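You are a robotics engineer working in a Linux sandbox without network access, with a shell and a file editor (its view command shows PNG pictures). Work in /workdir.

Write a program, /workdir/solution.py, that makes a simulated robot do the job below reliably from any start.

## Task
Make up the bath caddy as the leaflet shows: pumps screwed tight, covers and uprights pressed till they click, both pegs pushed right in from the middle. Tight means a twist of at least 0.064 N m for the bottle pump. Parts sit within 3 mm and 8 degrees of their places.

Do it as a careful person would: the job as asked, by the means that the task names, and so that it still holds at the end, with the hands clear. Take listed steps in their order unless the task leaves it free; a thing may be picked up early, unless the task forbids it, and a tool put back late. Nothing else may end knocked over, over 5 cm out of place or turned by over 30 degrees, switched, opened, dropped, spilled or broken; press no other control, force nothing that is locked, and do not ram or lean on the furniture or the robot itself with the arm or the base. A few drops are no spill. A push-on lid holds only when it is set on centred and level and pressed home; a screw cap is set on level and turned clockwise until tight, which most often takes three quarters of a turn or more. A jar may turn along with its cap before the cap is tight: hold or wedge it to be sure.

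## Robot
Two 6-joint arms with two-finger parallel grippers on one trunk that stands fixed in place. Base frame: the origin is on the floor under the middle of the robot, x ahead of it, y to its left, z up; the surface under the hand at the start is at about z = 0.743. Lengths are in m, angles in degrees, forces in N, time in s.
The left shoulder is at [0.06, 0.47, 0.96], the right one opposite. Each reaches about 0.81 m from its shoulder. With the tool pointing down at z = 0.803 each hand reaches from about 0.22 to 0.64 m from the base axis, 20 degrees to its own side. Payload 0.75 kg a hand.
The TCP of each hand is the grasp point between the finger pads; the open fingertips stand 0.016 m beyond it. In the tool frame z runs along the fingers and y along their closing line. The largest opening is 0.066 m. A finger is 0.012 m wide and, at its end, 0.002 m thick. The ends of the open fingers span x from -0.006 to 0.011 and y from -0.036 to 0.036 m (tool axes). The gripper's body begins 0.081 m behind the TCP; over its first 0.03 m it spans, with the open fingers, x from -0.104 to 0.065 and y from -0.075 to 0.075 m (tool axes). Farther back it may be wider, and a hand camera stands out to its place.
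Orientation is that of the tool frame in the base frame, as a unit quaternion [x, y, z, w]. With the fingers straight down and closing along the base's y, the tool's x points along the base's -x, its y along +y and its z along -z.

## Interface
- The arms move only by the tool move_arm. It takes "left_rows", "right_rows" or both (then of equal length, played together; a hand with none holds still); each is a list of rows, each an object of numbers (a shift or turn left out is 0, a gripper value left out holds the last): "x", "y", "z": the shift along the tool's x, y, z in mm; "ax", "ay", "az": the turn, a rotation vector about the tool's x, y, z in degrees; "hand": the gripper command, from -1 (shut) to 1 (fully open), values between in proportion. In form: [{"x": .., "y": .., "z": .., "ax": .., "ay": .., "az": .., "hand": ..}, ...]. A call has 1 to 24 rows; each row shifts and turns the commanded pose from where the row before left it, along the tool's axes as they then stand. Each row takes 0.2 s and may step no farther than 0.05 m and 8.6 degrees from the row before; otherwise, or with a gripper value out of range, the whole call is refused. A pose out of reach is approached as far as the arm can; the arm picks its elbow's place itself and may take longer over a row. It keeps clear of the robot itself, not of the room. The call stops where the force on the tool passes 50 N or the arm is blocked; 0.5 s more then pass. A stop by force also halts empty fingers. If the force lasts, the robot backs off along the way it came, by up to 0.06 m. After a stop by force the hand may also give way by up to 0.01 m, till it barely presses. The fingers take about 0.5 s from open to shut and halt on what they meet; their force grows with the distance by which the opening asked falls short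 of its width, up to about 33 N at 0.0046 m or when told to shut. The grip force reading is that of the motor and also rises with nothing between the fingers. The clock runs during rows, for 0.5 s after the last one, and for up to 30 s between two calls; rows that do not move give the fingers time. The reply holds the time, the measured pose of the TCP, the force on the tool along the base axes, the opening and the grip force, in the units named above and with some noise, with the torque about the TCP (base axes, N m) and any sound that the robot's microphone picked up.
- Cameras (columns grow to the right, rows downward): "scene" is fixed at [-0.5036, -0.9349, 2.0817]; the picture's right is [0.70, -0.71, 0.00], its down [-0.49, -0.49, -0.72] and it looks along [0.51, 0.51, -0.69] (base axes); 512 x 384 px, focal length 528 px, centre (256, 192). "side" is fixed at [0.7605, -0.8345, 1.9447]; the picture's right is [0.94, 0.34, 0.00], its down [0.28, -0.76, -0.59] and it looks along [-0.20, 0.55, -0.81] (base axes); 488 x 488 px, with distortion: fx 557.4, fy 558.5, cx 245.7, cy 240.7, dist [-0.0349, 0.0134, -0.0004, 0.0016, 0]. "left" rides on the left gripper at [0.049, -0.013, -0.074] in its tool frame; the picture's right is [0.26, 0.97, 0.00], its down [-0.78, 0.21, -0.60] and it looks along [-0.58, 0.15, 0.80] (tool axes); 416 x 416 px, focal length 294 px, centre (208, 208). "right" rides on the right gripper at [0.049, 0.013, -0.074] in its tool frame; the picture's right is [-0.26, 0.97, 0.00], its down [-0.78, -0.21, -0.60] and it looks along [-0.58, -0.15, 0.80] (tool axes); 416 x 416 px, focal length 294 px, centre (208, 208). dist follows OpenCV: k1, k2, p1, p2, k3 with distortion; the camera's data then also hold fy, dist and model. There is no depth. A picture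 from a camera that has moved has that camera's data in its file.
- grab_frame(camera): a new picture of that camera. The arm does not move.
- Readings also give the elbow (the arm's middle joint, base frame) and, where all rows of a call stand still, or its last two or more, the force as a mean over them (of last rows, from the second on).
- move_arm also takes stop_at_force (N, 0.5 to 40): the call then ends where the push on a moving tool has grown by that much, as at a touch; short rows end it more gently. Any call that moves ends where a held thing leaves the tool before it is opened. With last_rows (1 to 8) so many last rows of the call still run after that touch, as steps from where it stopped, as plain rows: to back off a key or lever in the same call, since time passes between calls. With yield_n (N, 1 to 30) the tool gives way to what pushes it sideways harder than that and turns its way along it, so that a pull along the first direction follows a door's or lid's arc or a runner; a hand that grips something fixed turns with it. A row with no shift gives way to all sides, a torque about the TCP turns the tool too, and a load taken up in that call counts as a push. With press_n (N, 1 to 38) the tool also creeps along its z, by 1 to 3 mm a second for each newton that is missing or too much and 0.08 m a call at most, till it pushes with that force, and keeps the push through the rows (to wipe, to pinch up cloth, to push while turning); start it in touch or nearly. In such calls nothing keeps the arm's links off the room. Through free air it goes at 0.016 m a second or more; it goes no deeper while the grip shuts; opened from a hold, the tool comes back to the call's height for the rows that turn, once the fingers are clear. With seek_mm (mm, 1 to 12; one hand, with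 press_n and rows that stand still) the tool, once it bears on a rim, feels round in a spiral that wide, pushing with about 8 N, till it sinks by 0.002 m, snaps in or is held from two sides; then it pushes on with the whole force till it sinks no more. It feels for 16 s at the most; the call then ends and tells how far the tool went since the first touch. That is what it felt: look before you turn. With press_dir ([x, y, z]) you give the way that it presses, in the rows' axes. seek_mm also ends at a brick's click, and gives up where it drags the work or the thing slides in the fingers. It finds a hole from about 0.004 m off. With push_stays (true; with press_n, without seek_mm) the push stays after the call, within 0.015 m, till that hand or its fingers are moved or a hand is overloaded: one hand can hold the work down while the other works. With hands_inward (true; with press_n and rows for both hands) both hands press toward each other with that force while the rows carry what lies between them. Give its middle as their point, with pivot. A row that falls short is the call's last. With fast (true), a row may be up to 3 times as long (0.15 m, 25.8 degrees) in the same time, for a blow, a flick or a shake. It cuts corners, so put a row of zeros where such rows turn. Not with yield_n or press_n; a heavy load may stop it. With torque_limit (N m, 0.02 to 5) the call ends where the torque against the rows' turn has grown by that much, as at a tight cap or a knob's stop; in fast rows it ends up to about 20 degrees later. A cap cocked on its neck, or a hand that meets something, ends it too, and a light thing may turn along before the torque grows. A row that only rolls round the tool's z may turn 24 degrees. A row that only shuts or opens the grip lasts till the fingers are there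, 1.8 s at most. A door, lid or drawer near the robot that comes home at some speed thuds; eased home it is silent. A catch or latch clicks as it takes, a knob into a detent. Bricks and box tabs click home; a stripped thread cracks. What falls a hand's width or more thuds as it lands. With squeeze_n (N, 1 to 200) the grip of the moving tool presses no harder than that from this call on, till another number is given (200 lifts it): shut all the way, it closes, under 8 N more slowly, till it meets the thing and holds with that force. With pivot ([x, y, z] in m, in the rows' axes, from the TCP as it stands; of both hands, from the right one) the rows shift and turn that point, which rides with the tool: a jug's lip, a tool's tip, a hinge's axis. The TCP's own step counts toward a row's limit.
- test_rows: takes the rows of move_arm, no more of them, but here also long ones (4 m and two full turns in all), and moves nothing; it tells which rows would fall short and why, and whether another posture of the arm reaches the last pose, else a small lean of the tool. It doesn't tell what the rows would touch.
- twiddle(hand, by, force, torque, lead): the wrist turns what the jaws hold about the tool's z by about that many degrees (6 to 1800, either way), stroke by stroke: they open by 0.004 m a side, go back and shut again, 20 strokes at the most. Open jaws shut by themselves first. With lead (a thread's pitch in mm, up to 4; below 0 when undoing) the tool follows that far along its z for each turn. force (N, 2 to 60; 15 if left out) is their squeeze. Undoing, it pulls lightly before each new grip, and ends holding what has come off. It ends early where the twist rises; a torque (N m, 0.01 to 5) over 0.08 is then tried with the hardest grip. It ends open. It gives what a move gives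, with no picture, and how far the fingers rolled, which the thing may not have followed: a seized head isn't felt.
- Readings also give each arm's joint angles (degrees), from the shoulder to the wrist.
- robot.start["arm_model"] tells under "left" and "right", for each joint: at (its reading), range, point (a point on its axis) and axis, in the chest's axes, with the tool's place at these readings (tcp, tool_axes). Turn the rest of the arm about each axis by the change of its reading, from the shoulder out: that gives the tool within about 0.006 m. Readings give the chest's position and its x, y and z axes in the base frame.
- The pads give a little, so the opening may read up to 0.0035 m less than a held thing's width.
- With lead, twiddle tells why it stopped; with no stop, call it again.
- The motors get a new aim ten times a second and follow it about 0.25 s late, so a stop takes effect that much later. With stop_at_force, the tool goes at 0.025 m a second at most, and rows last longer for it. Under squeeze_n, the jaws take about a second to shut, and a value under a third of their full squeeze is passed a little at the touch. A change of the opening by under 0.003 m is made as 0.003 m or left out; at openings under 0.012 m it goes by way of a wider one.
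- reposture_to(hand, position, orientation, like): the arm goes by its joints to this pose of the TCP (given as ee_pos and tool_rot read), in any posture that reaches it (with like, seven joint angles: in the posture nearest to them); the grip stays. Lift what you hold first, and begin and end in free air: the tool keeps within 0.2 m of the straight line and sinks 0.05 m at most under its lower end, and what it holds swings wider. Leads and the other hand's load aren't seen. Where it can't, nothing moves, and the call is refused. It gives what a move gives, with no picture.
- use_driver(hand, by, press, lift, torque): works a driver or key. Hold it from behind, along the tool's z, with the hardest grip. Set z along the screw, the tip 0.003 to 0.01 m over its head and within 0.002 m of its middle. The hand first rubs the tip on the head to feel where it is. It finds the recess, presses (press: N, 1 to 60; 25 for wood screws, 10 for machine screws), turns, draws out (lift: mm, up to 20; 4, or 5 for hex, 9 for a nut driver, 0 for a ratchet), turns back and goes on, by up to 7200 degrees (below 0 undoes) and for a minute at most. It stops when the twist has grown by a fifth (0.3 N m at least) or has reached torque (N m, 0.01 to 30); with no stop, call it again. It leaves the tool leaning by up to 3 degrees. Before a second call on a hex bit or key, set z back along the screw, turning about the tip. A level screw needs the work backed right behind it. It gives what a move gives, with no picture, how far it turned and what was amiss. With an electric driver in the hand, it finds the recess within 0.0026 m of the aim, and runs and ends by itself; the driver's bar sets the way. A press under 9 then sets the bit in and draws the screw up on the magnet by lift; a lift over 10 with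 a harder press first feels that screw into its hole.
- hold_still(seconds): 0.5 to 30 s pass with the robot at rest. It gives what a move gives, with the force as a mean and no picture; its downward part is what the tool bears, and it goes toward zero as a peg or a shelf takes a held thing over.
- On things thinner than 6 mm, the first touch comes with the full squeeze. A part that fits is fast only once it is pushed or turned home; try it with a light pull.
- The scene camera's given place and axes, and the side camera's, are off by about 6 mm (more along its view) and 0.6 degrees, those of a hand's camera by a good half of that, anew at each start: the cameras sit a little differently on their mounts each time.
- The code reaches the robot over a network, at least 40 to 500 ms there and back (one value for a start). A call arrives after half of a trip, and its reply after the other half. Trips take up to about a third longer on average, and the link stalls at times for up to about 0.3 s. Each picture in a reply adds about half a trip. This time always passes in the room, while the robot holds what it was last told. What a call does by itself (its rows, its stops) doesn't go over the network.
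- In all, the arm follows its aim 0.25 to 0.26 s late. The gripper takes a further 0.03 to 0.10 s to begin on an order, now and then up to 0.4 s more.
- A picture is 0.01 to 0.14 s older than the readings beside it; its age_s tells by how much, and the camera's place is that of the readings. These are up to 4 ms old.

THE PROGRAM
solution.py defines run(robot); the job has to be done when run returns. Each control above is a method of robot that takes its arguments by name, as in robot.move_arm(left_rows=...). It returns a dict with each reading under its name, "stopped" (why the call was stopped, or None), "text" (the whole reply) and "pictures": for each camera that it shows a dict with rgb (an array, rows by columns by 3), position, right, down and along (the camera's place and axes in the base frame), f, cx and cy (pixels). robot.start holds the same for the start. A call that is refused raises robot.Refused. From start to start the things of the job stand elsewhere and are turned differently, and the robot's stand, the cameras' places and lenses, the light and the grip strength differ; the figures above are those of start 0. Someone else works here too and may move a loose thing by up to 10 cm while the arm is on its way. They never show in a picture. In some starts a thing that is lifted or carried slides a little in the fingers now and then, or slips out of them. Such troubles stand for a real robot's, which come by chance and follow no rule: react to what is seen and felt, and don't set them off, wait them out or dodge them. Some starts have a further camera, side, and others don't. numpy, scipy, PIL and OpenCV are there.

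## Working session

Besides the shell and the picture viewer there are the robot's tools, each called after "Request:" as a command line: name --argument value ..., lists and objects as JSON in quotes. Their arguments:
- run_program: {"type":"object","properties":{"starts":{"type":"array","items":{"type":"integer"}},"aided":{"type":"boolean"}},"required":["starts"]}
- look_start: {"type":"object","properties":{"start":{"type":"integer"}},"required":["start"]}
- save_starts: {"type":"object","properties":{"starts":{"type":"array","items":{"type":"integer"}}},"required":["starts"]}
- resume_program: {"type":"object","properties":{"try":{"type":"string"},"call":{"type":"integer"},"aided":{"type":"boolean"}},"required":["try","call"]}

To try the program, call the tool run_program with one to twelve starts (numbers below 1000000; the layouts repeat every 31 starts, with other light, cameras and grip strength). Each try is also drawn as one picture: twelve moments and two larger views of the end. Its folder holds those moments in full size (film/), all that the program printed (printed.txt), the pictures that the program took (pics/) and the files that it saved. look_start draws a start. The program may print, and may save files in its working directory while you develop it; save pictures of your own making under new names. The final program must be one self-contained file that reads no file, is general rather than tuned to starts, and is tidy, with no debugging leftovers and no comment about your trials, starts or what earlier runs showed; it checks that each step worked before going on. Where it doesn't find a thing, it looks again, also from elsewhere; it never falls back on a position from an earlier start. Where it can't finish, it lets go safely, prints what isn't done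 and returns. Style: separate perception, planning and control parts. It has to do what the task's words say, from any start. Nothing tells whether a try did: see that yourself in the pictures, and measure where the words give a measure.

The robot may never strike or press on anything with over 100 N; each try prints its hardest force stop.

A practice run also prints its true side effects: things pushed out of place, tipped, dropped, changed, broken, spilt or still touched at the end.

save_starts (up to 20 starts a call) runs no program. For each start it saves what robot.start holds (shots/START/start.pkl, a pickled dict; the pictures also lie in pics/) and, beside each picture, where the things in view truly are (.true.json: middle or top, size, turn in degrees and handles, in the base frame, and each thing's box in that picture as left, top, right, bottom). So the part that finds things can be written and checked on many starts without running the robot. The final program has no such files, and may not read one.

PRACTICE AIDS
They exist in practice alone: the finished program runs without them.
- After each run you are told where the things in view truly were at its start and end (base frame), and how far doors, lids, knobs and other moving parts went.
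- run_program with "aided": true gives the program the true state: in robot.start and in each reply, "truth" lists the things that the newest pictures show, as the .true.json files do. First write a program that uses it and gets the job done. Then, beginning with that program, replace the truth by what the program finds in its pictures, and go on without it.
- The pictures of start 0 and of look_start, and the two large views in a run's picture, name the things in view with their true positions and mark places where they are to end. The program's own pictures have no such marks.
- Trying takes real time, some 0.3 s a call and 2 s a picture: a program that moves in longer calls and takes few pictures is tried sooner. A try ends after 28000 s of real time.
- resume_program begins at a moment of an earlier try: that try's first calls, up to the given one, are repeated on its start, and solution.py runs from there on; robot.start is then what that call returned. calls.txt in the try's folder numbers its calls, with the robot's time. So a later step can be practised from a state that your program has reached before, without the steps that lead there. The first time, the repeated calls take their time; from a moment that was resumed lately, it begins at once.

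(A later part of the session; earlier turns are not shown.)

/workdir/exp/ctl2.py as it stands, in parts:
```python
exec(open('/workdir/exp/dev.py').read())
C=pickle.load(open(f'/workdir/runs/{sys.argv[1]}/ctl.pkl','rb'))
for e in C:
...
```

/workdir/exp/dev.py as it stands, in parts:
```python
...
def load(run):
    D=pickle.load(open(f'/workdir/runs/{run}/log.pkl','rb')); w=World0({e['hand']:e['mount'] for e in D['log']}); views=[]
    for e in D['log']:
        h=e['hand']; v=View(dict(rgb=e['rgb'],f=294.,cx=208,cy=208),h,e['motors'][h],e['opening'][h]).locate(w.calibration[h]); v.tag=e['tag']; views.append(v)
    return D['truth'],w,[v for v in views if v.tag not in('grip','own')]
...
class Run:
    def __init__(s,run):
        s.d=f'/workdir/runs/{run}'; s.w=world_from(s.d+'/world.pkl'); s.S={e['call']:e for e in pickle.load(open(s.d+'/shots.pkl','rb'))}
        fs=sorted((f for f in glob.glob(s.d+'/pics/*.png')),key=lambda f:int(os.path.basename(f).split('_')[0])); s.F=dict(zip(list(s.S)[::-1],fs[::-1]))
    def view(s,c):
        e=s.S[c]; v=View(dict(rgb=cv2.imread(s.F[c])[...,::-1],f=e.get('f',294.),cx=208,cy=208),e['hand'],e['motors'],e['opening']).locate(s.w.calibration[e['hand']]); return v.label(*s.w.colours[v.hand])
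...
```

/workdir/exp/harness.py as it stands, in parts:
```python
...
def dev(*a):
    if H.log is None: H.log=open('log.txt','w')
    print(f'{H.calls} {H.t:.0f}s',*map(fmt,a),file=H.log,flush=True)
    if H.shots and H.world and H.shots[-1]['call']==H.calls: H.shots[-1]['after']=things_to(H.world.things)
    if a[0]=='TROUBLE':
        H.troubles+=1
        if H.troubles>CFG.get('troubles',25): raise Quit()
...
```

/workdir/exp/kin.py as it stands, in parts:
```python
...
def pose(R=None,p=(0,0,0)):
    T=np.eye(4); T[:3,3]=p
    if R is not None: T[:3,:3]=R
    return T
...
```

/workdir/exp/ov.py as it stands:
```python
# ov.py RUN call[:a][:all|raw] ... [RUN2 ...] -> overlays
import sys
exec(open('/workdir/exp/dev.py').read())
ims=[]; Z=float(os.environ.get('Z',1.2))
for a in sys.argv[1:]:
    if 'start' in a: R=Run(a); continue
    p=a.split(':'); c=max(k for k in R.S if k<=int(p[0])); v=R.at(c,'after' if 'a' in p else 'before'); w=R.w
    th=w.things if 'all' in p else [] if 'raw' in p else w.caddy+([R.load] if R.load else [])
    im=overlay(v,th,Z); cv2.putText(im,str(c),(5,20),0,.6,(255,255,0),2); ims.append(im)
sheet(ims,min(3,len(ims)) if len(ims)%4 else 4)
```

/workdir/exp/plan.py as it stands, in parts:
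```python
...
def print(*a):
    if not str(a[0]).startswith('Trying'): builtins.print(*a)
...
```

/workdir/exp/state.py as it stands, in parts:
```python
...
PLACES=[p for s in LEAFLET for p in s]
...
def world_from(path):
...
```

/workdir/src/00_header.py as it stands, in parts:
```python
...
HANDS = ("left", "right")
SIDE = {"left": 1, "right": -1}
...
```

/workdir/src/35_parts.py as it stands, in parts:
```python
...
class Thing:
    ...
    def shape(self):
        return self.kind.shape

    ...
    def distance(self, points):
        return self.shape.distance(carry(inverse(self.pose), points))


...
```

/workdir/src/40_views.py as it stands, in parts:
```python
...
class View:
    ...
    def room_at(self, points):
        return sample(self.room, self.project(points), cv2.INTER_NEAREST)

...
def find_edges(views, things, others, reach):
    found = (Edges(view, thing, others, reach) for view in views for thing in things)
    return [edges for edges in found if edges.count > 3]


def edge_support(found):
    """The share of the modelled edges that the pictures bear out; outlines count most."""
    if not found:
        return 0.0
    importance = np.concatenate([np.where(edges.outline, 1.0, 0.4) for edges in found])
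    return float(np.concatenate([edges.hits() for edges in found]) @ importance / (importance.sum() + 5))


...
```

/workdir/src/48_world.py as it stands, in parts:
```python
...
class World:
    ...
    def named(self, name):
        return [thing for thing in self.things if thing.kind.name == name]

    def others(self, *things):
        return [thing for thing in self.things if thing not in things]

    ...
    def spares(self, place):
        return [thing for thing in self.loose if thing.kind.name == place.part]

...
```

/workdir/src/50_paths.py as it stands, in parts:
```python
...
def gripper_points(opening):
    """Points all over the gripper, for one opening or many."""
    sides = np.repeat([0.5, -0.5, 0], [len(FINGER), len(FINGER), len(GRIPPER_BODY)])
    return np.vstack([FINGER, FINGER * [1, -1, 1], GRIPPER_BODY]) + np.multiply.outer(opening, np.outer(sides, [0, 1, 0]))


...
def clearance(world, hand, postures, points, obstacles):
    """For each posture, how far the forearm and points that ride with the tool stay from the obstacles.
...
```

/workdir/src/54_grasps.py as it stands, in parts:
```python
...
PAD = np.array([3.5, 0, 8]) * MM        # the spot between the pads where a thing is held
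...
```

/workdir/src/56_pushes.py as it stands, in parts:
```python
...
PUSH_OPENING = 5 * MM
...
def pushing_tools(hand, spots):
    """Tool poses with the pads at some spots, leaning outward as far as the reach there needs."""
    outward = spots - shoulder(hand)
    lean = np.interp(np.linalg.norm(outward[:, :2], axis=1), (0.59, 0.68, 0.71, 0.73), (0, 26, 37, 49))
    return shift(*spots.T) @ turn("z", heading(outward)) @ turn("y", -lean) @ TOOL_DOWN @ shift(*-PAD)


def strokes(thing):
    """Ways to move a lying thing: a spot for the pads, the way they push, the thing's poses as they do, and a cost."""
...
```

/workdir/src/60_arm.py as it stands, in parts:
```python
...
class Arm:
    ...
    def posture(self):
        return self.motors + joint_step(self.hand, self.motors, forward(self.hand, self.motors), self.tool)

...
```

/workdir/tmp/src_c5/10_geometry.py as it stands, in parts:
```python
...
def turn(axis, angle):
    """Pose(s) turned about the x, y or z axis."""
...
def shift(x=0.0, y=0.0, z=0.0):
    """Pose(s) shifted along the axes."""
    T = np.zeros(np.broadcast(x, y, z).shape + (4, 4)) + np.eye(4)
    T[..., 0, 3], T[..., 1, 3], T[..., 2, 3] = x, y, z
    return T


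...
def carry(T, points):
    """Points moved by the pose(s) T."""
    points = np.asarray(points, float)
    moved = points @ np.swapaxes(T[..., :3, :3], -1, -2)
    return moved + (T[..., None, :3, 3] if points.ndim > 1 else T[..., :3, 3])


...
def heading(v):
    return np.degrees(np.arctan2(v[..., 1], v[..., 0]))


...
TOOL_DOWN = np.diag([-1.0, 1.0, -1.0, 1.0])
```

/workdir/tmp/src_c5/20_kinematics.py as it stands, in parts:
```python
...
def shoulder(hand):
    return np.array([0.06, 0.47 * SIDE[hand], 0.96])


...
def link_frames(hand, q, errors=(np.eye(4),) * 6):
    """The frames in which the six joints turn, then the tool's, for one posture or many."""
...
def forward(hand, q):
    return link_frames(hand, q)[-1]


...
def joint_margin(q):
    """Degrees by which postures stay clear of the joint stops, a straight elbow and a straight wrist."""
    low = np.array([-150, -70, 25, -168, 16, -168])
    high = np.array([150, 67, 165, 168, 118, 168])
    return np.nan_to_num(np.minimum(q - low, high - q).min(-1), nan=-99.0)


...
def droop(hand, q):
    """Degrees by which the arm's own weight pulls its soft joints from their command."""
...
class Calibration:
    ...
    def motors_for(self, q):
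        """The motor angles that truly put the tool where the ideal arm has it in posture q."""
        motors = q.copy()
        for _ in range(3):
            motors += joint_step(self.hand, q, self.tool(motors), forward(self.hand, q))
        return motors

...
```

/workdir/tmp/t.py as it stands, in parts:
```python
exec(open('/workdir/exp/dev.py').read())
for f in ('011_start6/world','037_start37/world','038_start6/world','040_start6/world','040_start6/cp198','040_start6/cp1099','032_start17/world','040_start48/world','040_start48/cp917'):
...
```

View /workdir/tmp/m.png

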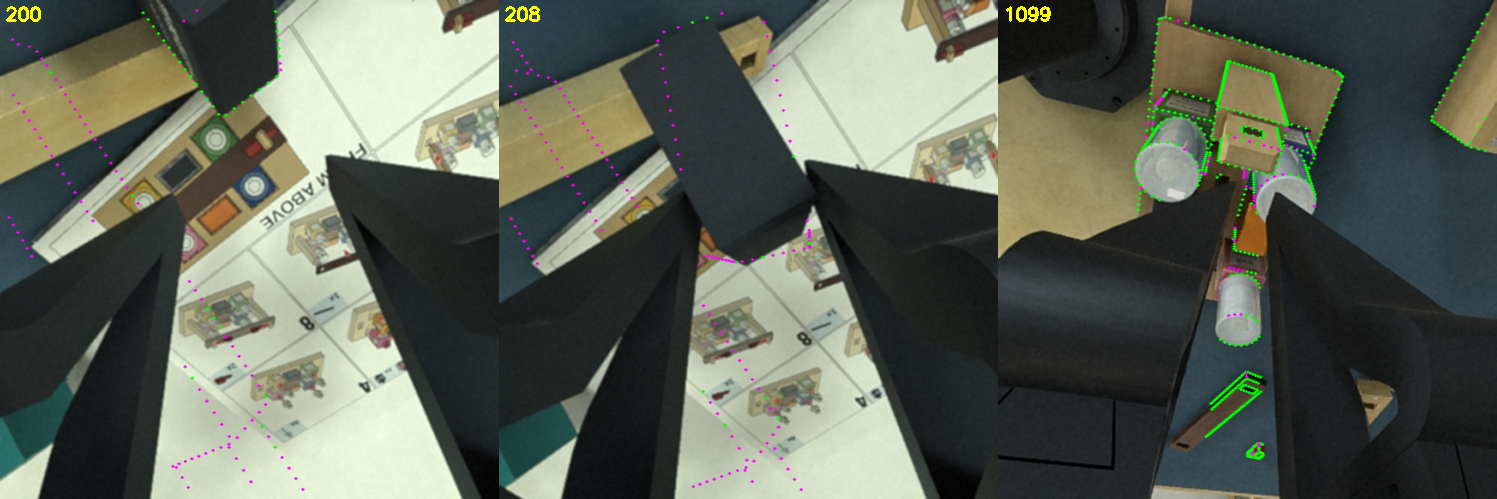

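```bash
cd /workdir; tools/lg 040_start6 100 200 "MOVE|TROU|=====|>>|SIDE"; tools/lg 038_start6 100 200 "MOVE|TROU|=====|>>|SIDE|met"
```

```text
113 ===== survey cpu 64 real 227
113 MOVE blue bottle right 1 final cost 0.07 1.01 at [456.2 -68.2 787.8] tilt 0.00 q [45 53 54 0 73 138]
131 MOVE cover left 13 final cost 0.06 1.04 at [458.8 88.3 764.7] tilt 0.00 q [-44 57 53 -0 70 18]
150 MOVE base right 15 via cost 3.13 4.61 at [576.7 -75.5 759.7] tilt 45.0 q [26 67 45 49 58 -90]
169 ===== token cpu 73 real 326
169 MOVE token right 55 final cost 1.65 3.05 at [689.3 -411.7 781.9] tilt 15.1 q [6 60 44 -1 62 3]
198 ===== front black soap cpu 78 real 372
198 MOVE black soap right 111 final cost 13.5 17.7 at [722.7 -118.9 774.5] tilt 53.0 q [32 66 45 -38 22 78]
113 ===== survey cpu 64 real 231
113 MOVE blue bottle right 1 final cost 0.07 1.01 at [456.1 -67.6 788] tilt 0.00 q [45 53 54 0 73 140]
131 MOVE cover left 13 final cost 0.06 1.03 at [458.4 88.8 764.9] tilt 0.00 q [-44 56 54 -0 70 18]
149 MOVE base right 32 via cost 2.42 3.80 at [576.7 -74.8 759.9] tilt 45.0 q [25 66 46 50 58 89]
170 ===== token cpu 73 real 328
170 MOVE token right 55 final cost 1.74 3.14 at [689.2 -410.9 782] tilt 14.6 q [5 60 42 -0 63 3]
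175 met [2.7 0.4 5.2 0 -0.6 0.3] [2.7 0.4 23.2 0 -0.6 0.3]
175 TROUBLE the fingers have met something at the token
176 MOVE token right 57 final cost 1.80 3.64 at [689.2 -410.6 782] tilt 29.9 q [6 49 68 -3 33 5]
```

```bash
cd /workdir; export OMP_NUM_THREADS=1; cat > exp/when.py <<'E'
# when.py RUN name idx from to: support of the surveyed thing in each later picture, and nearest approach of commanded postures
exec(open('/workdir/exp/dev.py').read())
R=Run(sys.argv[1]); w0=world_from(R.d+'/world.pkl'); t=w0.named(sys.argv[2])[int(sys.argv[3])]; a,b=int(sys.argv[4]),int(sys.argv[5]); out=[]
for c in R.S:
    if a<=c<=b:
        v=R.view(c); fr=np.mean(v.room_at(carry(t.pose,t.shape.points))>1)
        if fr>0.3: out.append('%d:%.2f'%(c,edge_support(find_edges([v],[t],w0.others(t),3))))
print(' '.join(out))
for e in pickle.load(open(R.d+'/ctl.pkl','rb')):
    if a<=e['call']<=b:
        Q=np.vstack([e['m0'],e['aims'],e['m']]); Q=np.vstack([np.linspace(p,q,4) for p,q in zip(Q,Q[1:])]); P=gripper_points(0.066)
        d=t.distance(carry(forward(e['h'],Q),P)); i,j=np.unravel_index(d.argmin(),d.shape)
        fr=link_frames(e['h'],Q); fa=t.distance(np.linspace(fr[2][...,:3,3],fr[3][...,:3,3],8,axis=-2)).min()
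        if d.min()<0.02 or fa<0.07: print(e['call'],e['h'],e['who'][-3:],'gap %.0f at %d/%d'%(d.min()*1e3,i,len(Q)),(P[j]*1e3).round(),'forearm %.0f'%(fa*1e3))
E
python exp/when.py 040_start6 upright 0 60 202
```

```text
62:0.82 64:0.79 75:0.92 80:0.78 82:0.77 89:0.86 95:0.88 98:0.92 100:0.84 102:0.79 106:0.79 111:0.89 185:0.58 198:0.85 200:0.10
198 right ['approach', 'travel', 'follow'] gap -7 at 194/196 [ -1. -41.   1.] forearm 134
200 right ['pick', 'glide', 'follow'] gap -7 at 11/20 [-11. -41.  -7.] forearm 134
201 right ['pick', 'glide', 'follow'] gap -7 at 6/20 [-12. -46. -10.] forearm 129
202 right ['pick', 'glide', 'follow'] gap -7 at 1/20 [-12. -46. -10.] forearm 125
```

```bash
cd /workdir; export OMP_NUM_THREADS=1; sed -n 60,111p src/30_shapes.py; grep -n -i "upright" src/35_parts.py | head; grep -n "class Thing" -A48 src/35_parts.py; sed -n 5,14p src/20_kinematics.py
```

```text
        self.resize(1.0)

    @staticmethod
    def _hull_edges(hull):
        for i, (corners, neighbours) in enumerate(zip(hull.simplices, hull.neighbors)):
            for opposite, j in enumerate(neighbours):
                normals = hull.equations[[i, j], :3]
                if i < j and normals[0] @ normals[1] < 0.9995:
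                    yield (*hull.points[np.delete(corners, opposite)], *normals)

    def _sample_edges(self, edges, pitch):
        rows = []
        for a, b, normal, other in edges:
            count = max(1, round(np.linalg.norm(b - a) / pitch))
            rows += [(a + (b - a) * (i + 0.5) / count, unit(b - a), normal, other) for i in range(count)]
        points, tangents, normals, others = np.swapaxes(np.array(rows), 0, 1)
        bend = np.sum(normals * others, 1)
        mark = bend > 0.9999
        probes = [points + 0.3 * MM * unit(v) for v in (normals - others, others - normals, normals + others)]
        keep = mark | np.all([self.distance(probe) > 0 for probe in probes], 0)
        self.points, self.tangents = points[keep], tangents[keep]
        self.normals = np.stack([normals[keep], others[keep]])
        self.sharp = (mark | (bend < 0.6))[keep]

    def resize(self, factor):
        self.points, self.core, self.skin = self.points * factor, self.core * factor, self.skin * factor
        self.planes = self.planes * [1, 1, 1, factor]
        self.solids = [corners * factor for corners in self.solids]
        self.corners = np.vstack(self.solids)
        self.middle = (self.corners.min(0) + self.corners.max(0)) / 2
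        self.radius = np.linalg.norm(self.corners - self.middle, axis=1).max()

    def distance(self, points):
        """A lower bound of each point's distance from the shape, negative inside."""
        heights = points @ self.planes[:, :3].T + self.planes[:, 3]
        return np.maximum.reduceat(heights, self.first_plane, -1).min(-1)

    def hides(self, points, eye):
        """Which of the points the shape hides from the eye."""
        start = points @ self.planes[:, :3].T + self.planes[:, 3]
        slope = self.planes[:, :3] @ eye + self.planes[:, 3] - start + 1e-12
        crossing = -start / slope
        enter = np.maximum.reduceat(np.where(slope < 0, crossing, 0), self.first_plane, 1)
        leave = np.minimum.reduceat(np.where(slope > 0, crossing, 1), self.first_plane, 1)
        return (np.maximum(enter, 0) < np.minimum(leave, 1)).any(1)

    def edges_facing(self, eye):
        """Indices of the edge points that face the eye, and which of them lie on an outline."""
        front = np.sum(self.normals * unit(eye - self.points), -1)
        outline = (front[0] > 0) != (front[1] > 0)
        index = np.flatnonzero(outline | (self.sharp & (front.min(0) > 0.15)))
        return index, outline[index]
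133:def upright_kind():
140:    return Kind("upright", shape, ("wood",), 180, rests, pinches)
157:         "token rack": [("upright", -85), ("upright", -20), ("token", 65)]}
161:    upright_kind(), token_kind(), peg_kind(), cover_kind(), pump_kind())}
162:COUNT = {"upright": 2, "peg": 2, "pump": 4, "cover": 4}
201:    [Place("upright", (108 * s, 0, 6), (21,), "base", "press", proud=1) for s in (-1, 1)],
202:    [Place("handle", (0, 0, 153), (30,), "upright")],
203:    [Place("peg", (102.2 * s, 0, 164.8), (), "upright", "squeeze", spin=90 - 90 * s, short=31) for s in (-1, 1)],
39:class Thing:
40-    kind: Kind
41-    pose: np.ndarray
42-    rest: Rest = None
43-    score: float = 0.0      # how well the pictures last bore it out
44-    place: "Place" = None   # where it sits, once it is part of the caddy
45-
46-    @property
47-    def shape(self):
48-        return self.kind.shape
49-
50-    @property
51-    def middle(self):
52-        return carry(self.pose, self.shape.middle)
53-
54-    @property
55-    def corners(self):
56-        return carry(self.pose, self.shape.corners)
57-
58-    def distance(self, points):
59-        return self.shape.distance(carry(inverse(self.pose), points))
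60-
61-
62-def alike(kind, pose):
63-    """The poses in which a thing fills the same space in the same way."""
64-    return pose @ turn("z", np.arange(0, 360, kind.period or 15))
65-
66-
67-def solid(name, *solids, pose=np.eye(4)):
68-    """A thing that is known by its outline alone."""
69-    return Thing(Kind(name, Shape(solids, pitch=500), (), 360, ()), pose)
70-
71-
72-RACK_COLOURS = ("wood", "brown", "orange", "yellow")
73-LOOKS = {"yellow": ("yellow", "wood", "orange"), "orange": ("orange", "yellow")}     # what a colour may pass for
74-
75-
76-def base_kind():
77-    rims = [rim(0, 0, 49.8, 9.5, 26)]
78-    for s in (-1, 1):
79-        rims += [rim(108 * s, 0, 13, 27, 26), rim(0, 38 * s, 51.8, 29.7, 26)]
80-        rims += [rim(62 * s, 38 * t, 43.8, 43.8, 26) for t in (-1, 1)]
81-    shape = Shape([block(256.3, 140.3, (0, 28))], rims, 6)
82-    return Kind("base", shape, ("wood",), 360, (Rest(period=180),), (Pinch((0, 0, 19), "y", 46.3, sunk=True),))
83-
84-
85-def pump_rack_kind():
86-    holes = [rim(x, 0, 9.5, 9.5, 66) for _, x in SLOTS["pump rack"]]
87-    shape = Shape([block(250.5, 36.2, (0, 66))], holes, 6)
UPPER_ARM = (0.05955, 0.3)
FOREARM = 0.3
WRIST_TO_TCP = 0.1997
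JOINT_AXES = "zyyxyx"
LINKS = (shift(), shift(), shift(UPPER_ARM[0], 0, UPPER_ARM[1]) @ turn("y", -90), shift(FOREARM), shift(), shift(),
         shift(WRIST_TO_TCP) @ turn("y", 90))
JOINT_SIGNS = {"left": np.array([-1, 1, 1, -1, 1, -1]), "right": np.ones(6)}


def shoulder(hand):
```

```bash
cd /workdir; export OMP_NUM_THREADS=1; cat > tmp/t.py <<'E'
exec(open('/workdir/exp/dev.py').read())
w=world_from('/workdir/runs/040_start48/cp1075.pkl'); t=w.spares([p for p in PLACES if p.part=='upright'][0])[0]; print(w.table,t.middle,heading(t.pose[:3,2]))
P=gripper_points(PUSH_OPENING)
for (spot,way,poses,cost),hand in itertools.product(strokes(t)[7:],HANDS):
    r=np.linalg.norm((spot-shoulder(hand))[:2])
    if r<0.76:
        T=pushing_tools(hand,(spot-0.012*way)[None]); q=posture(hand,T); print(hand,(spot*1e3).round(),way.round(1),cost,'r %.3f'%r,q.round(),joint_margin(q).round(1),(clearance(w,hand,q,P,w.others(t))*1e3).round())
for r in (0.72,0.73,0.74,0.75,0.76,0.77):
    print(r,[(l,joint_margin(posture('right',shift(0.06+r,-0.47,w.table+0.016)@turn('y',-l)@TOOL_DOWN@shift(*-PAD))).round(1).item(),posture('right',shift(0.06+r,-0.47,w.table+0.016)@turn('y',-l)@TOOL_DOWN@shift(*-PAD))[[1,2,4]].round().tolist()) for l in (45,55,62)])
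E
python tmp/t.py
```

```text
0.7322302330392797 [ 0.67 -0.04  0.74] 102.20692862220939
right [667. -43. 751.] [0. 0. 0.] 5.0 r 0.742 [[35. 73. 36. -0. 22. -0.]] [-6.4] [11.]
right [ 686. -132.  749.] [-0.2  1.   0. ] 1.5 r 0.711 [[27. 70. 38.  0. 36. -0.]] [-2.6] [4.]
right [677. -92. 751.] [0. 0. 0.] 5.0 r 0.724 [[31. 69. 44.  0. 22. -0.]] [-1.7] [-4.]
right [696. -93. 749.] [-1.  -0.2  0. ] 1.0 r 0.739 [[30. 78. 27.  0. 26. -0.]] [-11.1] [-10.]
right [ 686. -132.  749.] [-0.2  1.   0. ] 2.0 r 0.711 [[27. 70. 38.  0. 36. -0.]] [-2.6] [4.]
right [677. -92. 751.] [0. 0. 0.] 4.5 r 0.724 [[31. 69. 44.  0. 22. -0.]] [-1.7] [-4.]
right [ 661. -100.  749.] [1.  0.2 0. ] 1.0 r 0.705 [[32. 69. 37. -0. 43.  0.]] [-2.] [16.]
right [ 686. -132.  749.] [-0.2  1.   0. ] 2.0 r 0.711 [[27. 70. 38.  0. 36. -0.]] [-2.6] [4.]
right [677. -92. 751.] [0. 0. 0.] 4.5 r 0.724 [[31. 69. 44.  0. 22. -0.]] [-1.7] [-4.]
left [647.  47. 749.] [ 0.2 -1.   0. ] 1.5 r 0.724 [[-35.  69.  40.  -0.  31.  -0.]] [-2.2] [3.]
left [656.   7. 751.] [0. 0. 0.] 5.0 r 0.755 [[-38.  82.  19.   0.  30.  -0.]] [-14.6] [-2.]
left [647.  47. 749.] [ 0.2 -1.   0. ] 2.0 r 0.724 [[-35.  69.  40.  -0.  31.  -0.]] [-2.2] [3.]
left [656.   7. 751.] [0. 0. 0.] 4.5 r 0.755 [[-38.  82.  19.   0.  30.  -0.]] [-14.6] [-2.]
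left [638.   8. 749.] [1.  0.2 0. ] 1.0 r 0.740 [[-39.  70.  43.  -0.  18.   0.]] [-3.1] [-20.]
right [638.   8. 749.] [1.  0.2 0. ] 1.0 r 0.749 [[40. 72. 39.  0. 20. -0.]] [-5.3] [4.]
left [647.  47. 749.] [ 0.2 -1.   0. ] 2.0 r 0.724 [[-35.  69.  40.  -0.  31.  -0.]] [-2.2] [3.]
left [656.   7. 751.] [0. 0. 0.] 4.5 r 0.755 [[-38.  82.  19.   0.  30.  -0.]] [-14.6] [-2.]
0.72 [(45, -1.0, [68.0, 45.0, 22.0]), (55, -13.1, [66.0, 57.0, 3.0]), (62, -12.0, [66.0, 61.0, 9.0])]
0.73 [(45, -4.4, [71.0, 38.0, 25.0]), (55, -10.4, [68.0, 51.0, 6.0]), (62, -12.0, [68.0, 56.0, 6.0])]
0.74 [(45, -9.1, [76.0, 29.0, 30.0]), (55, -7.3, [71.0, 46.0, 9.0]), (62, -12.5, [70.0, 51.0, 3.0])]
0.75 [(45, -99.0, [nan, nan, nan]), (55, -7.0, [74.0, 39.0, 12.0]), (62, -15.6, [73.0, 45.0, 0.0])]
0.76 [(45, -99.0, [nan, nan, nan]), (55, -11.6, [79.0, 29.0, 17.0]), (62, -12.6, [76.0, 38.0, 3.0])]
0.77 [(45, -99.0, [nan, nan, nan]), (55, -99.0, [nan, nan, nan]), (62, -13.7, [81.0, 29.0, 8.0])]
```

```bash
cd /workdir; export OMP_NUM_THREADS=1; cat > tmp/t.py <<'E'
exec(open('/workdir/exp/dev.py').read())
s=pickle.load(open(glob.glob('/workdir/shots/*/start.pkl')[0],'rb'))
print([(j['range']) for j in s['arm_model']['right']['joints']] if 'joints' in s['arm_model']['right'] else s['arm_model']['right'].keys())
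q=np.array([25,69,42,0,20,0.]); out=[]
for f in sorted(glob.glob('/workdir/runs/0[34]*/world.pkl'))[-26:]:
    try: w=world_from(f)
    except Exception: continue
    out.append([w.calibration[h].motors_for(q*[-SIDE[h],1,1,1,1,1])-q*[-SIDE[h],1,1,1,1,1] for h in HANDS])
out=np.array(out).reshape(-1,6); print(out.mean(0),out.std(0)); print(np.sort(out[:,1]).round(1)); print(droop('right',q))
E
python tmp/t.py; grep -h "out of reach" runs/0[34]*/log.txt | head -5 | cut -c1-200; sed -n 112,185p src/20_kinematics.py
```

```text
dict_keys(['at', 'range', 'point', 'axis', 'slides', 'tcp', 'tool_axes'])
[-0.08 -0.17  0.09  0.15 -0.54  0.26] [0.94 0.36 0.67 2.77 1.51 1.94]
[-1.2 -1.1 -1.  -0.6 -0.6 -0.6 -0.5 -0.5 -0.5 -0.4 -0.4 -0.4 -0.4 -0.3 -0.3 -0.3 -0.3 -0.3 -0.2 -0.2 -0.2 -0.2 -0.2 -0.2 -0.2 -0.2 -0.2 -0.1 -0.1 -0.1 -0.1 -0.1 -0.1 -0.1 -0.1 -0.  -0.  -0.   0.   0.1  0.1  0.2  0.2
  0.2  0.2  0.2  0.2  0.3  0.3  0.5  0.5  0.6]
[ 0.    1.42  0.5  -0.    0.28 -0.  ]
             (0.12, points[3] + 0.05 * tool[:3, 2]), (0.45, points[3] + 0.11 * tool[:3, 2] - 0.02 * tool[:3, 0]))
    torque = np.zeros(6)
    for count, (mass, centre) in enumerate(links, 2):
        torque[:count] += np.sum(axes * np.cross(centre - points, -9.81 * mass * UP), 1)[:count]
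    return torque * [0, 0.17, 0.15, 1.0, 0.6, 0]


def pose_from(position, axes):
    T = shift(*position)
    T[:3, :3] = axes.as_matrix()
    return T


def read_tool(hand, reply):
    return pose_from(reply[f"{hand}_ee_pos"], Rotation.from_quat(reply[f"{hand}_tool_rot"]))


def read_camera(picture):
    axes = np.array([picture["right"], picture["down"], picture["along"]]).T
    return pose_from(picture["position"], Rotation.from_matrix(axes))


def read_joints(hand, reply):
    """The motors' angles, made finer than their rounded readings with the help of the tool's pose."""
    q = np.array(reply[f"{hand}_joint angles"], float)[[0, 1, 3, 4, 5, 6]] * JOINT_SIGNS[hand]
    miss = pose_gap(forward(hand, q), read_tool(hand, reply))
    weight = np.repeat([1 / 0.00007, 1 / 0.0008], 3)
    system = np.vstack([jacobian(hand, q) * weight[:, None], np.eye(6) / 0.04])
    return q + np.linalg.lstsq(system, np.r_[miss * weight, np.zeros(6)], rcond=None)[0]


class Calibration:
    """How an arm and its camera truly lie, given the motors' readings.

    The errors are a small screw before each joint and one at the camera, then each joint's flex under weight.
    """

    def __init__(self, hand, given_mount):
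        self.hand, self.given_mount = hand, given_mount
        spread = np.tile([0.5 * MM] * 3 + [0.07] * 3, (7, 1))
        spread[0] = [2 * MM] * 3 + [0.2] * 3
        spread[6] = [3 * MM, 3 * MM, 6 * MM, 0.3, 0.3, 0.3]
        for i, (axis, offset) in enumerate(zip(JOINT_AXES, (1.2, 0.7, 0.7, 3, 3, 3))):
            spread[i, 3 + "xyz".index(axis)] = offset
        spread[:, 3:] = np.radians(spread[:, 3:])
        self.spread = np.r_[spread.ravel(), np.full(6, 0.4)]
        self.errors = np.zeros(len(self.spread))
        self.correct(0.0)

    def correct(self, step):
        self.errors += step
        screws = [screw(x) for x in self.errors[:42].reshape(7, 6)]
        self.links, self.mount = screws[:6], self.given_mount @ screws[6]

    def frames(self, motors):
        return link_frames(self.hand, motors + self.errors[42:] * droop(self.hand, motors), self.links)

    def tool(self, motors):
        return self.frames(motors)[-1]

    def motors_for(self, q):
        """The motor angles that truly put the tool where the ideal arm has it in posture q."""
        motors = q.copy()
        for _ in range(3):
            motors += joint_step(self.hand, q, self.tool(motors), forward(self.hand, q))
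        return motors

    def sensitivity(self, motors, points, pulls):
        """Change of measured edge positions with each error; pulls are their gradients in space."""
        frames = self.frames(motors)
        frames[-1] = frames[-1] @ self.mount
        columns = [np.c_[pulls @ F[:3, :3], np.cross(points - F[:3, 3], pulls) @ F[:3, :3]] for F in frames]
        joints = np.stack([columns[i][:, 3 + "xyz".index(axis)] for i, axis in enumerate(JOINT_AXES)], 1)
        return -np.hstack(columns + [joints * np.radians(droop(self.hand, motors))])
```

```bash
cd /workdir; export OMP_NUM_THREADS=1; python -c "
import pickle,glob
s=pickle.load(open(glob.glob('/workdir/shots/*/start.pkl')[0],'rb'))
print(s['arm_model']['right']['range'])"
```

```text
[[-175.0, 175.0], [-104.0, 70.0], [0.0, 0.0], [2.0, 178.0], [-175.0, 175.0], [-105.0, 126.0], [-175.0, 175.0]]
```

```bash
cd /workdir; export OMP_NUM_THREADS=1; tools/lg 040_start9 112 190 "MOVE|=====|TROU|put|caddy" | head; tools/lg 040_start9 1088 1246 | grep -v "host" | cut -c1-130; python exp/ov.py 040_start9 1117:a:all 1124:a:all 1140:all 1142:all 1205:all 1246:all && echo OK
```

```text
112 ===== survey cpu 67 real 244
112 MOVE base left 7 via cost 0.14 0.29 at [424.1 5.8 763] tilt 15.0 q [-55 52 63 12 53 136]
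128 TROUBLE the base has slipped out of the fingers
145 MOVE base left 9 via cost 0.08 0.14 at [398.9 15.8 763.3] tilt 0.22 q [-53 56 54 -0 70 145]
162 put [0.3 0.8 -0.2 -0.1 0.1 0.1]
166 ===== token cpu 87 real 354
166 MOVE token right 0 final cost 0.09 0.15 at [545.4 -402.8 788.3] tilt 0.51 q [9 37 82 -1 60 -76]
181 caddy 0.67 73 [0.2 -2 0.5 0 0.1 0.2]
1092 caddy 0.67 91 [0.9 -0.4 0.5 -0.4 -0.1 -0.1]
1092 inspect 0.91 [1 0.3] [1 0.1 0]
1092 ===== left peg cpu 206 real 2140
1092 MOVE peg right 95 final cost 0.73 1.90 at [448.8 -349.9 756.7] tilt 15.0 q [15 41 86 3 67 9]
1094 sight peg 0.91 [0.8 0.1]
1097 down [-0.4 0.8 0.3 0 0.1 -0] op 38.7 38.9
1098 shut [-0.5 0.8 0.2 0 0.2 -0] op 13.8 14.9
1099 lift [0.7 0.3 20.5 -0 0.2 -0.1]
1102 load 0.91 [0.2 -0.2 0.3 0.3 0.7 -0.3] op 13.8
1104 load 0.91 [-0 0 -0.1 -0 0.2 -0] op 13.8
1104 caddy 0.85 131 [-0.3 0.4 -0.1 0.3 0.1 0]
1113 caddy 0.82 859 [-0.6 0 0.5 -0.2 -0 0]
1113 watch 0.88 [-0.1 0.2 -0.7 0.2 -0.9 -0.3] foot [-0.5 -0 0.4 0.1 0.9 0.3]
1114 over [0.5 0.2 -0.6 0.2 -0.1 0.1]
1115 landed [0.5 -1.1 0.2 -0.1 0 -0]
1116 slid 1.00 [-0.9 25.3 1 -0.1 0 0.2]
1118 TROUBLE the right arm does not reach
1119 MOVE peg left 48 final cost 0.70 1.42 at [364.3 89.1 933.7] tilt 0.26 q [-52 30 68 -0 82 -144]
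1124 sight peg 0.79 [1.7 0.3]
1127 down [-0.7 0.4 -0.6 0.2 0 -0] op 39.0 38.9
1128 shut [-0.7 -0.1 -1.1 0.1 0 0] op 13.8 14.9
1129 lift [-0.7 0.3 14.2 0.5 0.5 -0]
1132 load 0.59 [-1.5 -0 2 0.1 1.7 -0] op 13.8
1134 load 0.59 [-0.2 0.1 0.6 -0.1 -0.6 0] op 13.8
1134 unshown 56
1142 caddy 0.23 628
1142 TROUBLE the caddy is not where it was
1143    >> stopped in row 7 (left hand): the force on the tool passed its limit at 63 N (the readings are from after the
1144 TROUBLE the left arm was stopped (stopped in row 7 (left hand): the force on the tool passed its limit at 63 N (the
1146    >> stopped in row 6 (left hand): the force on the tool passed its limit at 60 N (the readings are from after the
1147 TROUBLE the left arm was stopped (stopped in row 6 (left hand): the force on the tool passed its limit at 60 N (the
1150    >> heard: thud | stopped in row 14 (left hand): the held thing left the tool
1152 TROUBLE the peg has slipped out of the fingers
1187 MOVE peg right 1 via cost 0.08 6.47 at [427.3 -408.7 756.7] tilt 0.00 q [12 27 115 -0 39 -79]
1191 sight peg 0.93 [1.1 0.1]
1194 down [-0.9 -1 -1.3 -0.3 0.3 0.1] op 38.7 38.9
1195 shut [0.2 -0 -1.3 0 -0 -0.2] op 13.8 14.9
1196 lift [2.5 0.5 21.5 0.1 -0.2 0.1]
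1199 load 0.86 [-0.3 -0.1 0.2 0 0.7 -0.1] op 13.8
1202 load 0.89 [0.2 0 -0.3 -0 -0.8 -0] op 13.8
1203 put [-0.5 -0.1 -0.6 -0.1 -0.1 0.2]
1207 MOVE peg left 51 final cost 1.44 2.73 at [395.8 -12.6 756.7] tilt 15.0 q [-53 56 55 -12 57 47]
1211 sight peg 0.83 [1.3 0.5]
1214 down [-0 -0.6 3.3 0.1 0.1 0] op 39.0 38.9
1215 shut [1.3 -2.3 3.8 -0.3 -0.3 0.1] op 13.8 14.9
1216 lift [-0.2 1.6 14.1 0.7 0.3 0.3]
1219 load 0.84 [-1.1 -0.1 0.6 0 -1.3 -0.1] op 13.8
1221 load 0.88 [-0.1 0 -0 0 -0 0] op 13.8
1221 unshown 21
1230 caddy 0.77 473 [-0.2 0.3 -0.4 -0.1 0.1 -0.1]
1230 watch 0.81 [-0.9 0.4 -0.8 -0.2 1.6 -0.5] foot [-0.1 -0.3 1.5 -0 -1.6 0.6]
1232 over [-0.2 -0.1 0 0.1 0 -0.1]
1233 landed [-0.2 -0.6 1.3 -0.1 0 -0.3]
1234 slid 1.00 [4.5 19.6 1.2 -0.3 -0.1 -0.4]
1239 caddy 0.78 65 [-0.2 -0.6 -0.2 0 0.1 0.1]
1239 inspect 0.81 [0.4 0.6] [-12.5 -0.4 0.2]
1241 caddy 0.79 281 [0 0.5 0.7 0.1 -0.1 -0]
1243 squeezed [1.3 0.6 -0.3 -0.1 -0.2 0.3] -0.35
1246 caddy 0.80 248 [-0.3 -1.3 0.9 0.1 -0 -0.2]
1246 inspect 0.87 [0.5 1.2] [-0.2 -0.6 -0]
1246 ===== right peg cpu 254 real 2469
1246 TROUBLE search
OK
```

View /workdir/tmp/m.png

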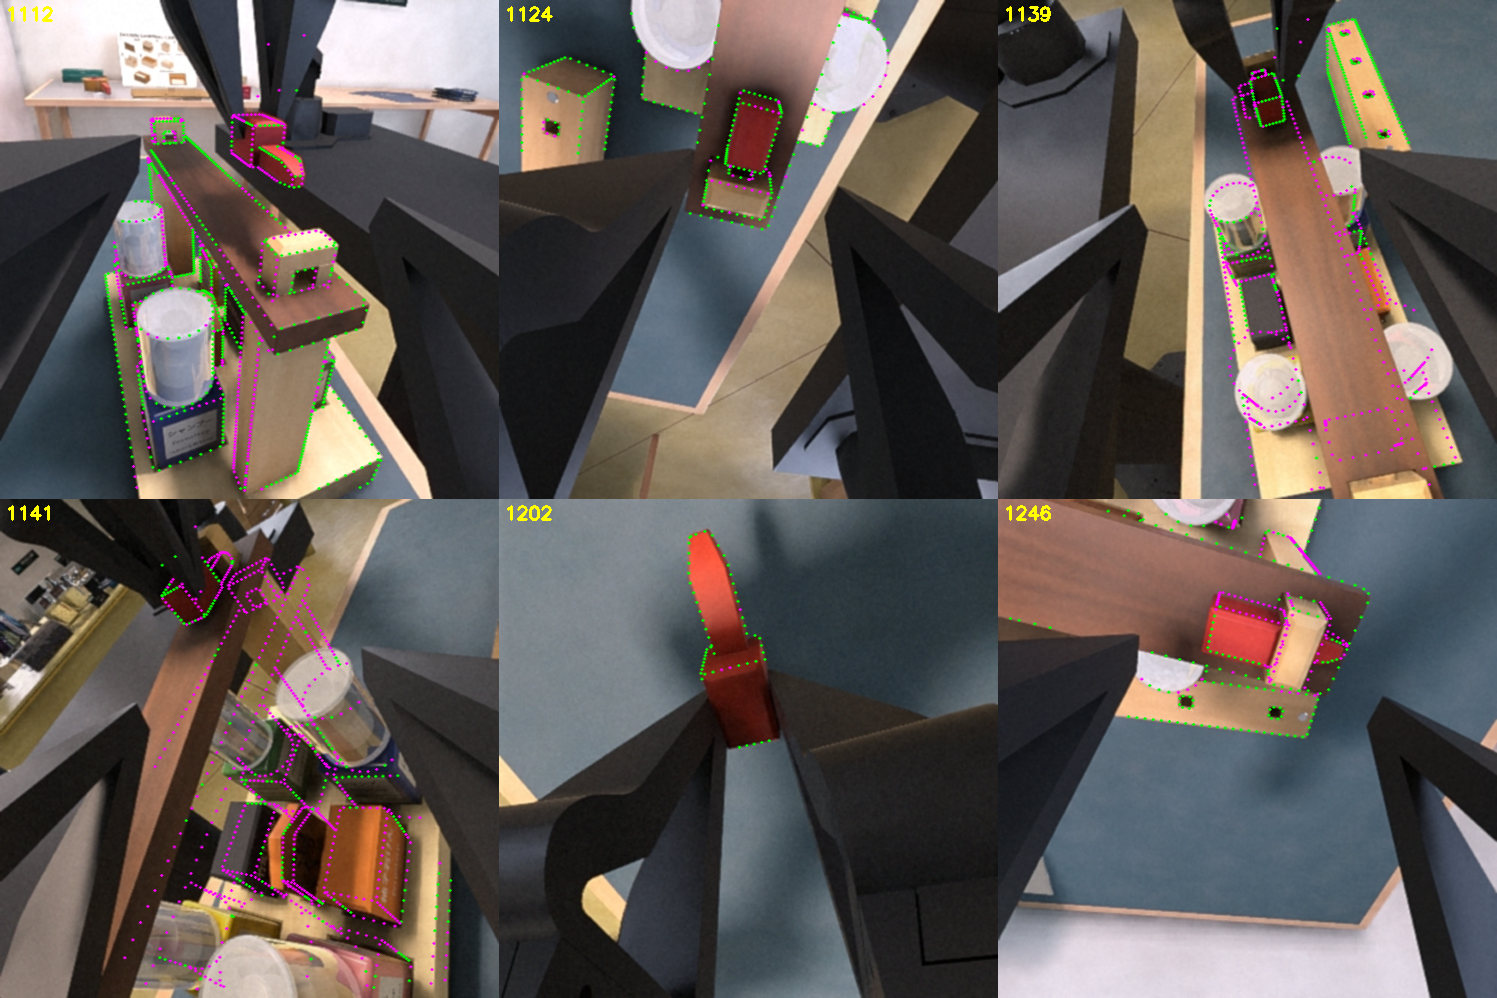

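```bash
cd /workdir; sed -n 1,150p src/44_detect.py; grep -n "def distance_to" -A14 src/*.py | cut -d- -f3-; sed -n 166,213p src/35_parts.py
```

```text
# ======================================================================================================
# Perception: finding things
# ======================================================================================================

WORK_AREA = np.array([[0.18, -0.72], [0.92, 0.72]])
CELL = 2.5 * MM
LEVELS = np.array([5, 12, 21, 33, 46, 58, 74, 92])


class ColourGrid:
    """For cells on levels over the table, how many views show each colour there."""

    def __init__(self, views, table, known, area=WORK_AREA):
        self.views, self.table, self.corner = views, table, area[0]
        self.screens = [carry(thing.pose, corners) for thing in known for corners in thing.shape.solids]
        self.size = tuple(int(n) for n in (area[1] - area[0]) / CELL)
        self._counts = {}

    def counts(self, height):
        if height not in self._counts:
            counts = np.zeros((len(LABELS), self.size[0] * self.size[1]), np.uint8)
            for view in self.views:
                flat = flatten(view, view.labels, self.corner, self.size, CELL, self.table + height, cv2.INTER_NEAREST)
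                self._blank_hidden(flat, view.eye, self.table + height)
                cells = np.flatnonzero(flat)
                counts[flat.flat[cells], cells] += 1
            self._counts[height] = counts.reshape(len(LABELS), *self.size[::-1])
        return self._counts[height]

    def _blank_hidden(self, flat, eye, z):
        for corners in self.screens:
            if corners[:, 2].max() > z:
                stretch = (eye[2] - z) / np.maximum(eye[2] - np.maximum(corners[:, 2:], z), 0.04)
                shadow = (eye[:2] + (corners[:, :2] - eye[:2]) * stretch - self.corner) / CELL
                cv2.fillConvexPoly(flat, cv2.convexHull(shadow.round().astype(np.int32)), 0)

    def share(self, colours, height):
        counts = self.counts(height)
        matching = counts[[LABELS.index(colour) for colour in colours]].sum(0, dtype=np.float32)
        return matching / (counts.sum(0, dtype=np.float32) + 0.7)

    def filled(self, colours, height):
        """How likely each cell lies inside something of these colours: no view sees the mat through it."""
        return self.share(colours, height) * np.clip(1 - 2.5 * self.share(["mat"], height), 0, 1)


def find_mat(grid):
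    """The mat, as a tall block that has everything on the table inside it."""
    mask = cv2.morphologyEx(np.uint8(grid.share(["mat"], 0.0) > 0.6), cv2.MORPH_OPEN, np.ones((7, 7)))
    patches, _ = ndimage.label(cv2.dilate(mask, np.ones((9, 9))))
    patches *= mask
    sizes = np.bincount(patches.ravel())
    cells = np.argwhere((sizes[patches] > sizes[1:].max() / 4) & (patches > 0))[:, ::-1]
    centre, size, yaw = cv2.minAreaRect(np.float32(cells * CELL + grid.corner))
    return solid("mat", block(*np.array(size) / MM, 2000), pose=shift(*centre, grid.table) @ turn("z", yaw))


def find_leaflet(grid):
    """The leaflet on its stand: its white foot meets the mat along a line, and no mat shows behind that."""
    mat = grid.share(["mat"], 9 * MM)
    paper = 2 * grid.share(["white"], 9 * MM) - grid.share(TINTS, 9 * MM)
    paper[:, :int((0.55 - grid.corner[0]) / CELL)] = 0
    cells = (np.stack(np.meshgrid(np.arange(101), np.arange(221), 0), -1)[:, :, 0] - [50, 110, 0]) * CELL
    best, leaflet = 0.35, []
    for yaw, width in itertools.product(range(-18, 19), np.arange(0.37, 0.475, 0.01)):
        back, along, _ = np.moveaxis(carry(turn("z", -yaw), cells), -1, 0)
        behind = (back > 0) & (back < 0.11) & (np.abs(along) < width / 2)
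        foot = np.where(behind, 1, -1) * (np.abs(back) < 0.02) * (np.abs(along) < 0.26)
        scores = sum(cv2.matchTemplate(layer, np.float32(pattern / np.abs(pattern).sum()), cv2.TM_CCORR)
                     for layer, pattern in ((paper, foot), (-mat, behind)))
        _, score, _, corner = cv2.minMaxLoc(scores)
        if score > best:
            best, pose = score, shift(*(np.add(corner, (50, 110)) * CELL + grid.corner), grid.table) @ turn("z", yaw)
            board = np.vstack([block((-3, 200), width / MM + 15, (0, 1)), block((165, 200), width / MM + 15, (329, 330))])
            leaflet = [(board, pose)]
    find_leaflet.best = best #DEV
    return [solid("leaflet", board, pose=pose) for board, pose in leaflet]


def resting_pose(kind, rest, scale):
    """The pose of a thing that rests with its middle over the origin."""
    corners = carry(rest.attitude, kind.shape.corners)
    return shift(*-corners.mean(0)[:2], rest.lift * MM * scale - corners[:, 2].min()) @ rest.attitude


@functools.cache
def stencil(kind, rest, scale):
    """Points inside and just around a resting thing on a few levels, with weights that sum to zero."""
    to_thing = inverse(resting_pose(kind, rest, scale))
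    rng = np.random.default_rng(0)
    corners = carry(inverse(to_thing), kind.shape.corners)
    spots = rng.uniform(corners.min(0)[:2] - 0.012, corners.max(0)[:2] + 0.012, (4000, 2))
    heights = [h * MM * scale for h in LEVELS if h > rest.hidden and h * MM * scale < corners[:, 2].max()]
    gaps = np.array([kind.shape.distance(carry(to_thing, np.c_[spots, np.full(len(spots), h)])) for h in heights])
    beside = np.minimum.accumulate(gaps[::-1])[::-1]
    used = np.unique(np.linspace(0, len(heights) - 1, 3).round().astype(int))
    rows = []
    for sign, zone in ((1, gaps[used] < 0), (-1, (beside[used] > 0.002) & (beside[used] < 0.01))):
        level, spot = rng.permutation(np.argwhere(zone))[:90].T
        rows.append(np.c_[spots[spot], level, np.full(len(spot), sign / len(spot))])
    return [heights[i] for i in used], np.vstack(rows)


def propose(world, grid, kind, rest, floor, taken, count):
    """The likeliest places of a thing that rests in a given way, by its colours in the grid."""
    heights, points = stencil(kind, rest, world.scale)
    filled = np.array([grid.filled(kind.colours, floor + height) for height in heights])
    for layer, height in zip(filled, heights):
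        j, i = np.nonzero(layer > 0.1)
        cells = np.c_[np.c_[i, j] * CELL + grid.corner, np.full(len(i), grid.table + floor + height)]
        layer[j, i] *= (distance_to(taken, cells, 0.002) > 0.001) & (world.mat.distance(cells) < 0) & (reach_to(cells) < 0.83)
    stride = 2 if kind.shape.radius > 0.08 else 1
    seeds = np.argwhere(cv2.blur(filled.max(0), (5, 5))[::stride, ::stride] > 0.25) * stride
    if not len(seeds):
        return []
    pad = int(np.linalg.norm(points[:, :2], axis=1).max() / CELL) + 2
    filled = np.pad(filled, ((0, 0), (pad, pad), (pad, pad)))
    strides = np.array(filled.strides) // filled.itemsize
    yaws = np.linspace(0, rest.period, max(1, round(rest.period * pad / 200)), endpoint=False)
    scores = np.zeros((len(yaws), len(seeds)), np.float32)
    for row, yaw in zip(scores, yaws):
        spots = (points[:, :2] @ turn("z", yaw)[:2, :2].T / CELL).round()
        offsets = np.c_[points[:, 2], spots[:, ::-1] + pad].astype(int) @ strides
        row[:] = filled.ravel()[(seeds @ strides[1:])[:, None] + offsets] @ points[:, 3].astype(np.float32)
    proposals = []
    while len(proposals) < count and scores.max() > 0.12:
        y, s = np.unravel_index(scores.argmax(), scores.shape)
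        place = shift(*seeds[s, ::-1] * CELL + grid.corner, grid.table + floor) @ turn("z", yaws[y])
        proposals.append((scores[y, s], Thing(kind, place @ resting_pose(kind, rest, world.scale), rest)))
        alike = np.abs(wrap(yaws - yaws[y], rest.period or 360)) < 20
        apart = np.linalg.norm(seeds - seeds[s], axis=1) * CELL
        scores[np.ix_(alike, apart < max(0.012, 0.15 * pad * CELL))] = 0
        scores[:, apart < 0.06] *= 0.88
    return proposals


def racked(world, kind):
    """The things of a kind that the racks' slots could hold, whichever way round the racks are."""
    return [Thing(kind, rack.pose @ shift(x * MM * world.scale) @ resting_pose(kind, rest, world.scale), rest)
            for rack in world.fixtures
            for x in {x * s for name, x in SLOTS.get(rack.kind.name, ()) for s in (-1, 1) if name == kind.name}
            for rest in kind.rests if rest.hidden]


def distance_to(things, points, limit):
    """Each point's distance from the nearest of the things, or the limit if that is less."""
    flat = points.reshape(-1, 3)
    gaps, columns = np.full(len(flat), float(limit)), np.ascontiguousarray(flat.T)
    least, most = columns.min(1, initial=np.inf), columns.max(1, initial=-np.inf)
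    for thing in things:
src/44_detect.py:145:def distance_to(things, points, limit):
    """Each point's distance from the nearest of the things, or the limit if that is less."""
    flat = points.reshape(-1, 3)
    gaps, columns = np.full(len(flat), float(limit)), np.ascontiguousarray(flat.T)
    least, most = columns.min(1, initial=np.inf), columns.max(1, initial=-np.inf)
    for thing in things:
        corners = thing.corners
        low, high = corners.min(0) - limit, corners.max(0) + limit
        if np.all((low < most) & (high > least)):
            near = np.flatnonzero(columns[2] < high[2])
            for axis in (1, 0):
                values = columns[axis, near]
                near = near[(values > low[axis]) & (values < high[axis])]
            for chunk in np.split(near, np.arange(5000, len(near), 5000)) if len(near) else ():
                gaps[chunk] = np.minimum(gaps[chunk], thing.distance(flat[chunk]))
class Place:
    """Where the leaflet puts a part: x runs along the base to the right, y to its back."""
    part: str
    position: tuple
    gates: tuple            # heights over the landing at which the part has to enter something on its way down
    host: str = "base"      # what it goes into or onto
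    fastening: str = ""
    spin: float = 0
    proud: float = 0        # how much higher it lands than it sits once it is screwed or pressed home
    short: float = 0        # how far back along its own x it lands, to be slid home from there

    def __str__(self):
        x, y, _ = np.sign(self.position).astype(int)
        return " ".join(filter(None, [("", "back", "front")[y], ("", "right", "left")[x], self.part]))

    @property
    def slack(self):
        """How far, along its own axes, the part may be short of its seat for its fastening to take it home."""
        return np.array([-20, 0, 0] if self.short else [0, 0, 6.5 * bool(self.fastening)]) * MM

    def seat(self, scale):
        return shift(*np.array(self.position) * MM * scale) @ turn("z", self.spin)

    def rise(self, scale):
        """From how high over its landing the part comes straight down."""
        return (max(self.gates, default=18) * scale + 18) * MM


BOTTLE_POCKETS = {"blue": (-62, 38), "pink": (62, 38), "green": (-62, -38), "yellow": (62, -38)}
LEAFLET = (
    [Place("token", (0, 0, 6.3), (22,))],
    [Place("black soap", (0, -38, 6.3), (22,)), Place("orange soap", (0, 38, 6.3), (22,))],
    [Place(f"{colour} bottle", (*pocket, 6.3), (22,)) for colour, pocket in BOTTLE_POCKETS.items()],
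    [Place("pump", (*pocket, 21), (67, 8), "bottle", "screw", proud=6) for pocket in BOTTLE_POCKETS.values()],
    [Place("cover", (*pocket, 74.2), (43, 22), "bottle", "press", proud=0.8) for pocket in BOTTLE_POCKETS.values()],
    [Place("upright", (108 * s, 0, 6), (21,), "base", "press", proud=1) for s in (-1, 1)],
    [Place("handle", (0, 0, 153), (30,), "upright")],
    [Place("peg", (102.2 * s, 0, 164.8), (), "upright", "squeeze", spin=90 - 90 * s, short=31) for s in (-1, 1)],
)


def finger_solids(opening):
    """The two fingers in the tool frame (mm), for an opening in metres."""
    sections = [block(x, y, (z, z)) for x, y, z in (
        ((-1.5, 8.5), (0, 1.2), 16.6), ((-17, 16.5), (3.5, 19.5), -24), ((-26, 29), (5.5, 26), -44),
        ((-29, 29), (5.5, 26), -56), ((-22, 22), (5.5, 26), -73))]
    pieces = [np.vstack(pair) + [0, opening / MM / 2, 0] for pair in zip(sections, sections[1:])]
    return [piece * [1, s, 1] for piece in pieces for s in (-1, 1)]
```

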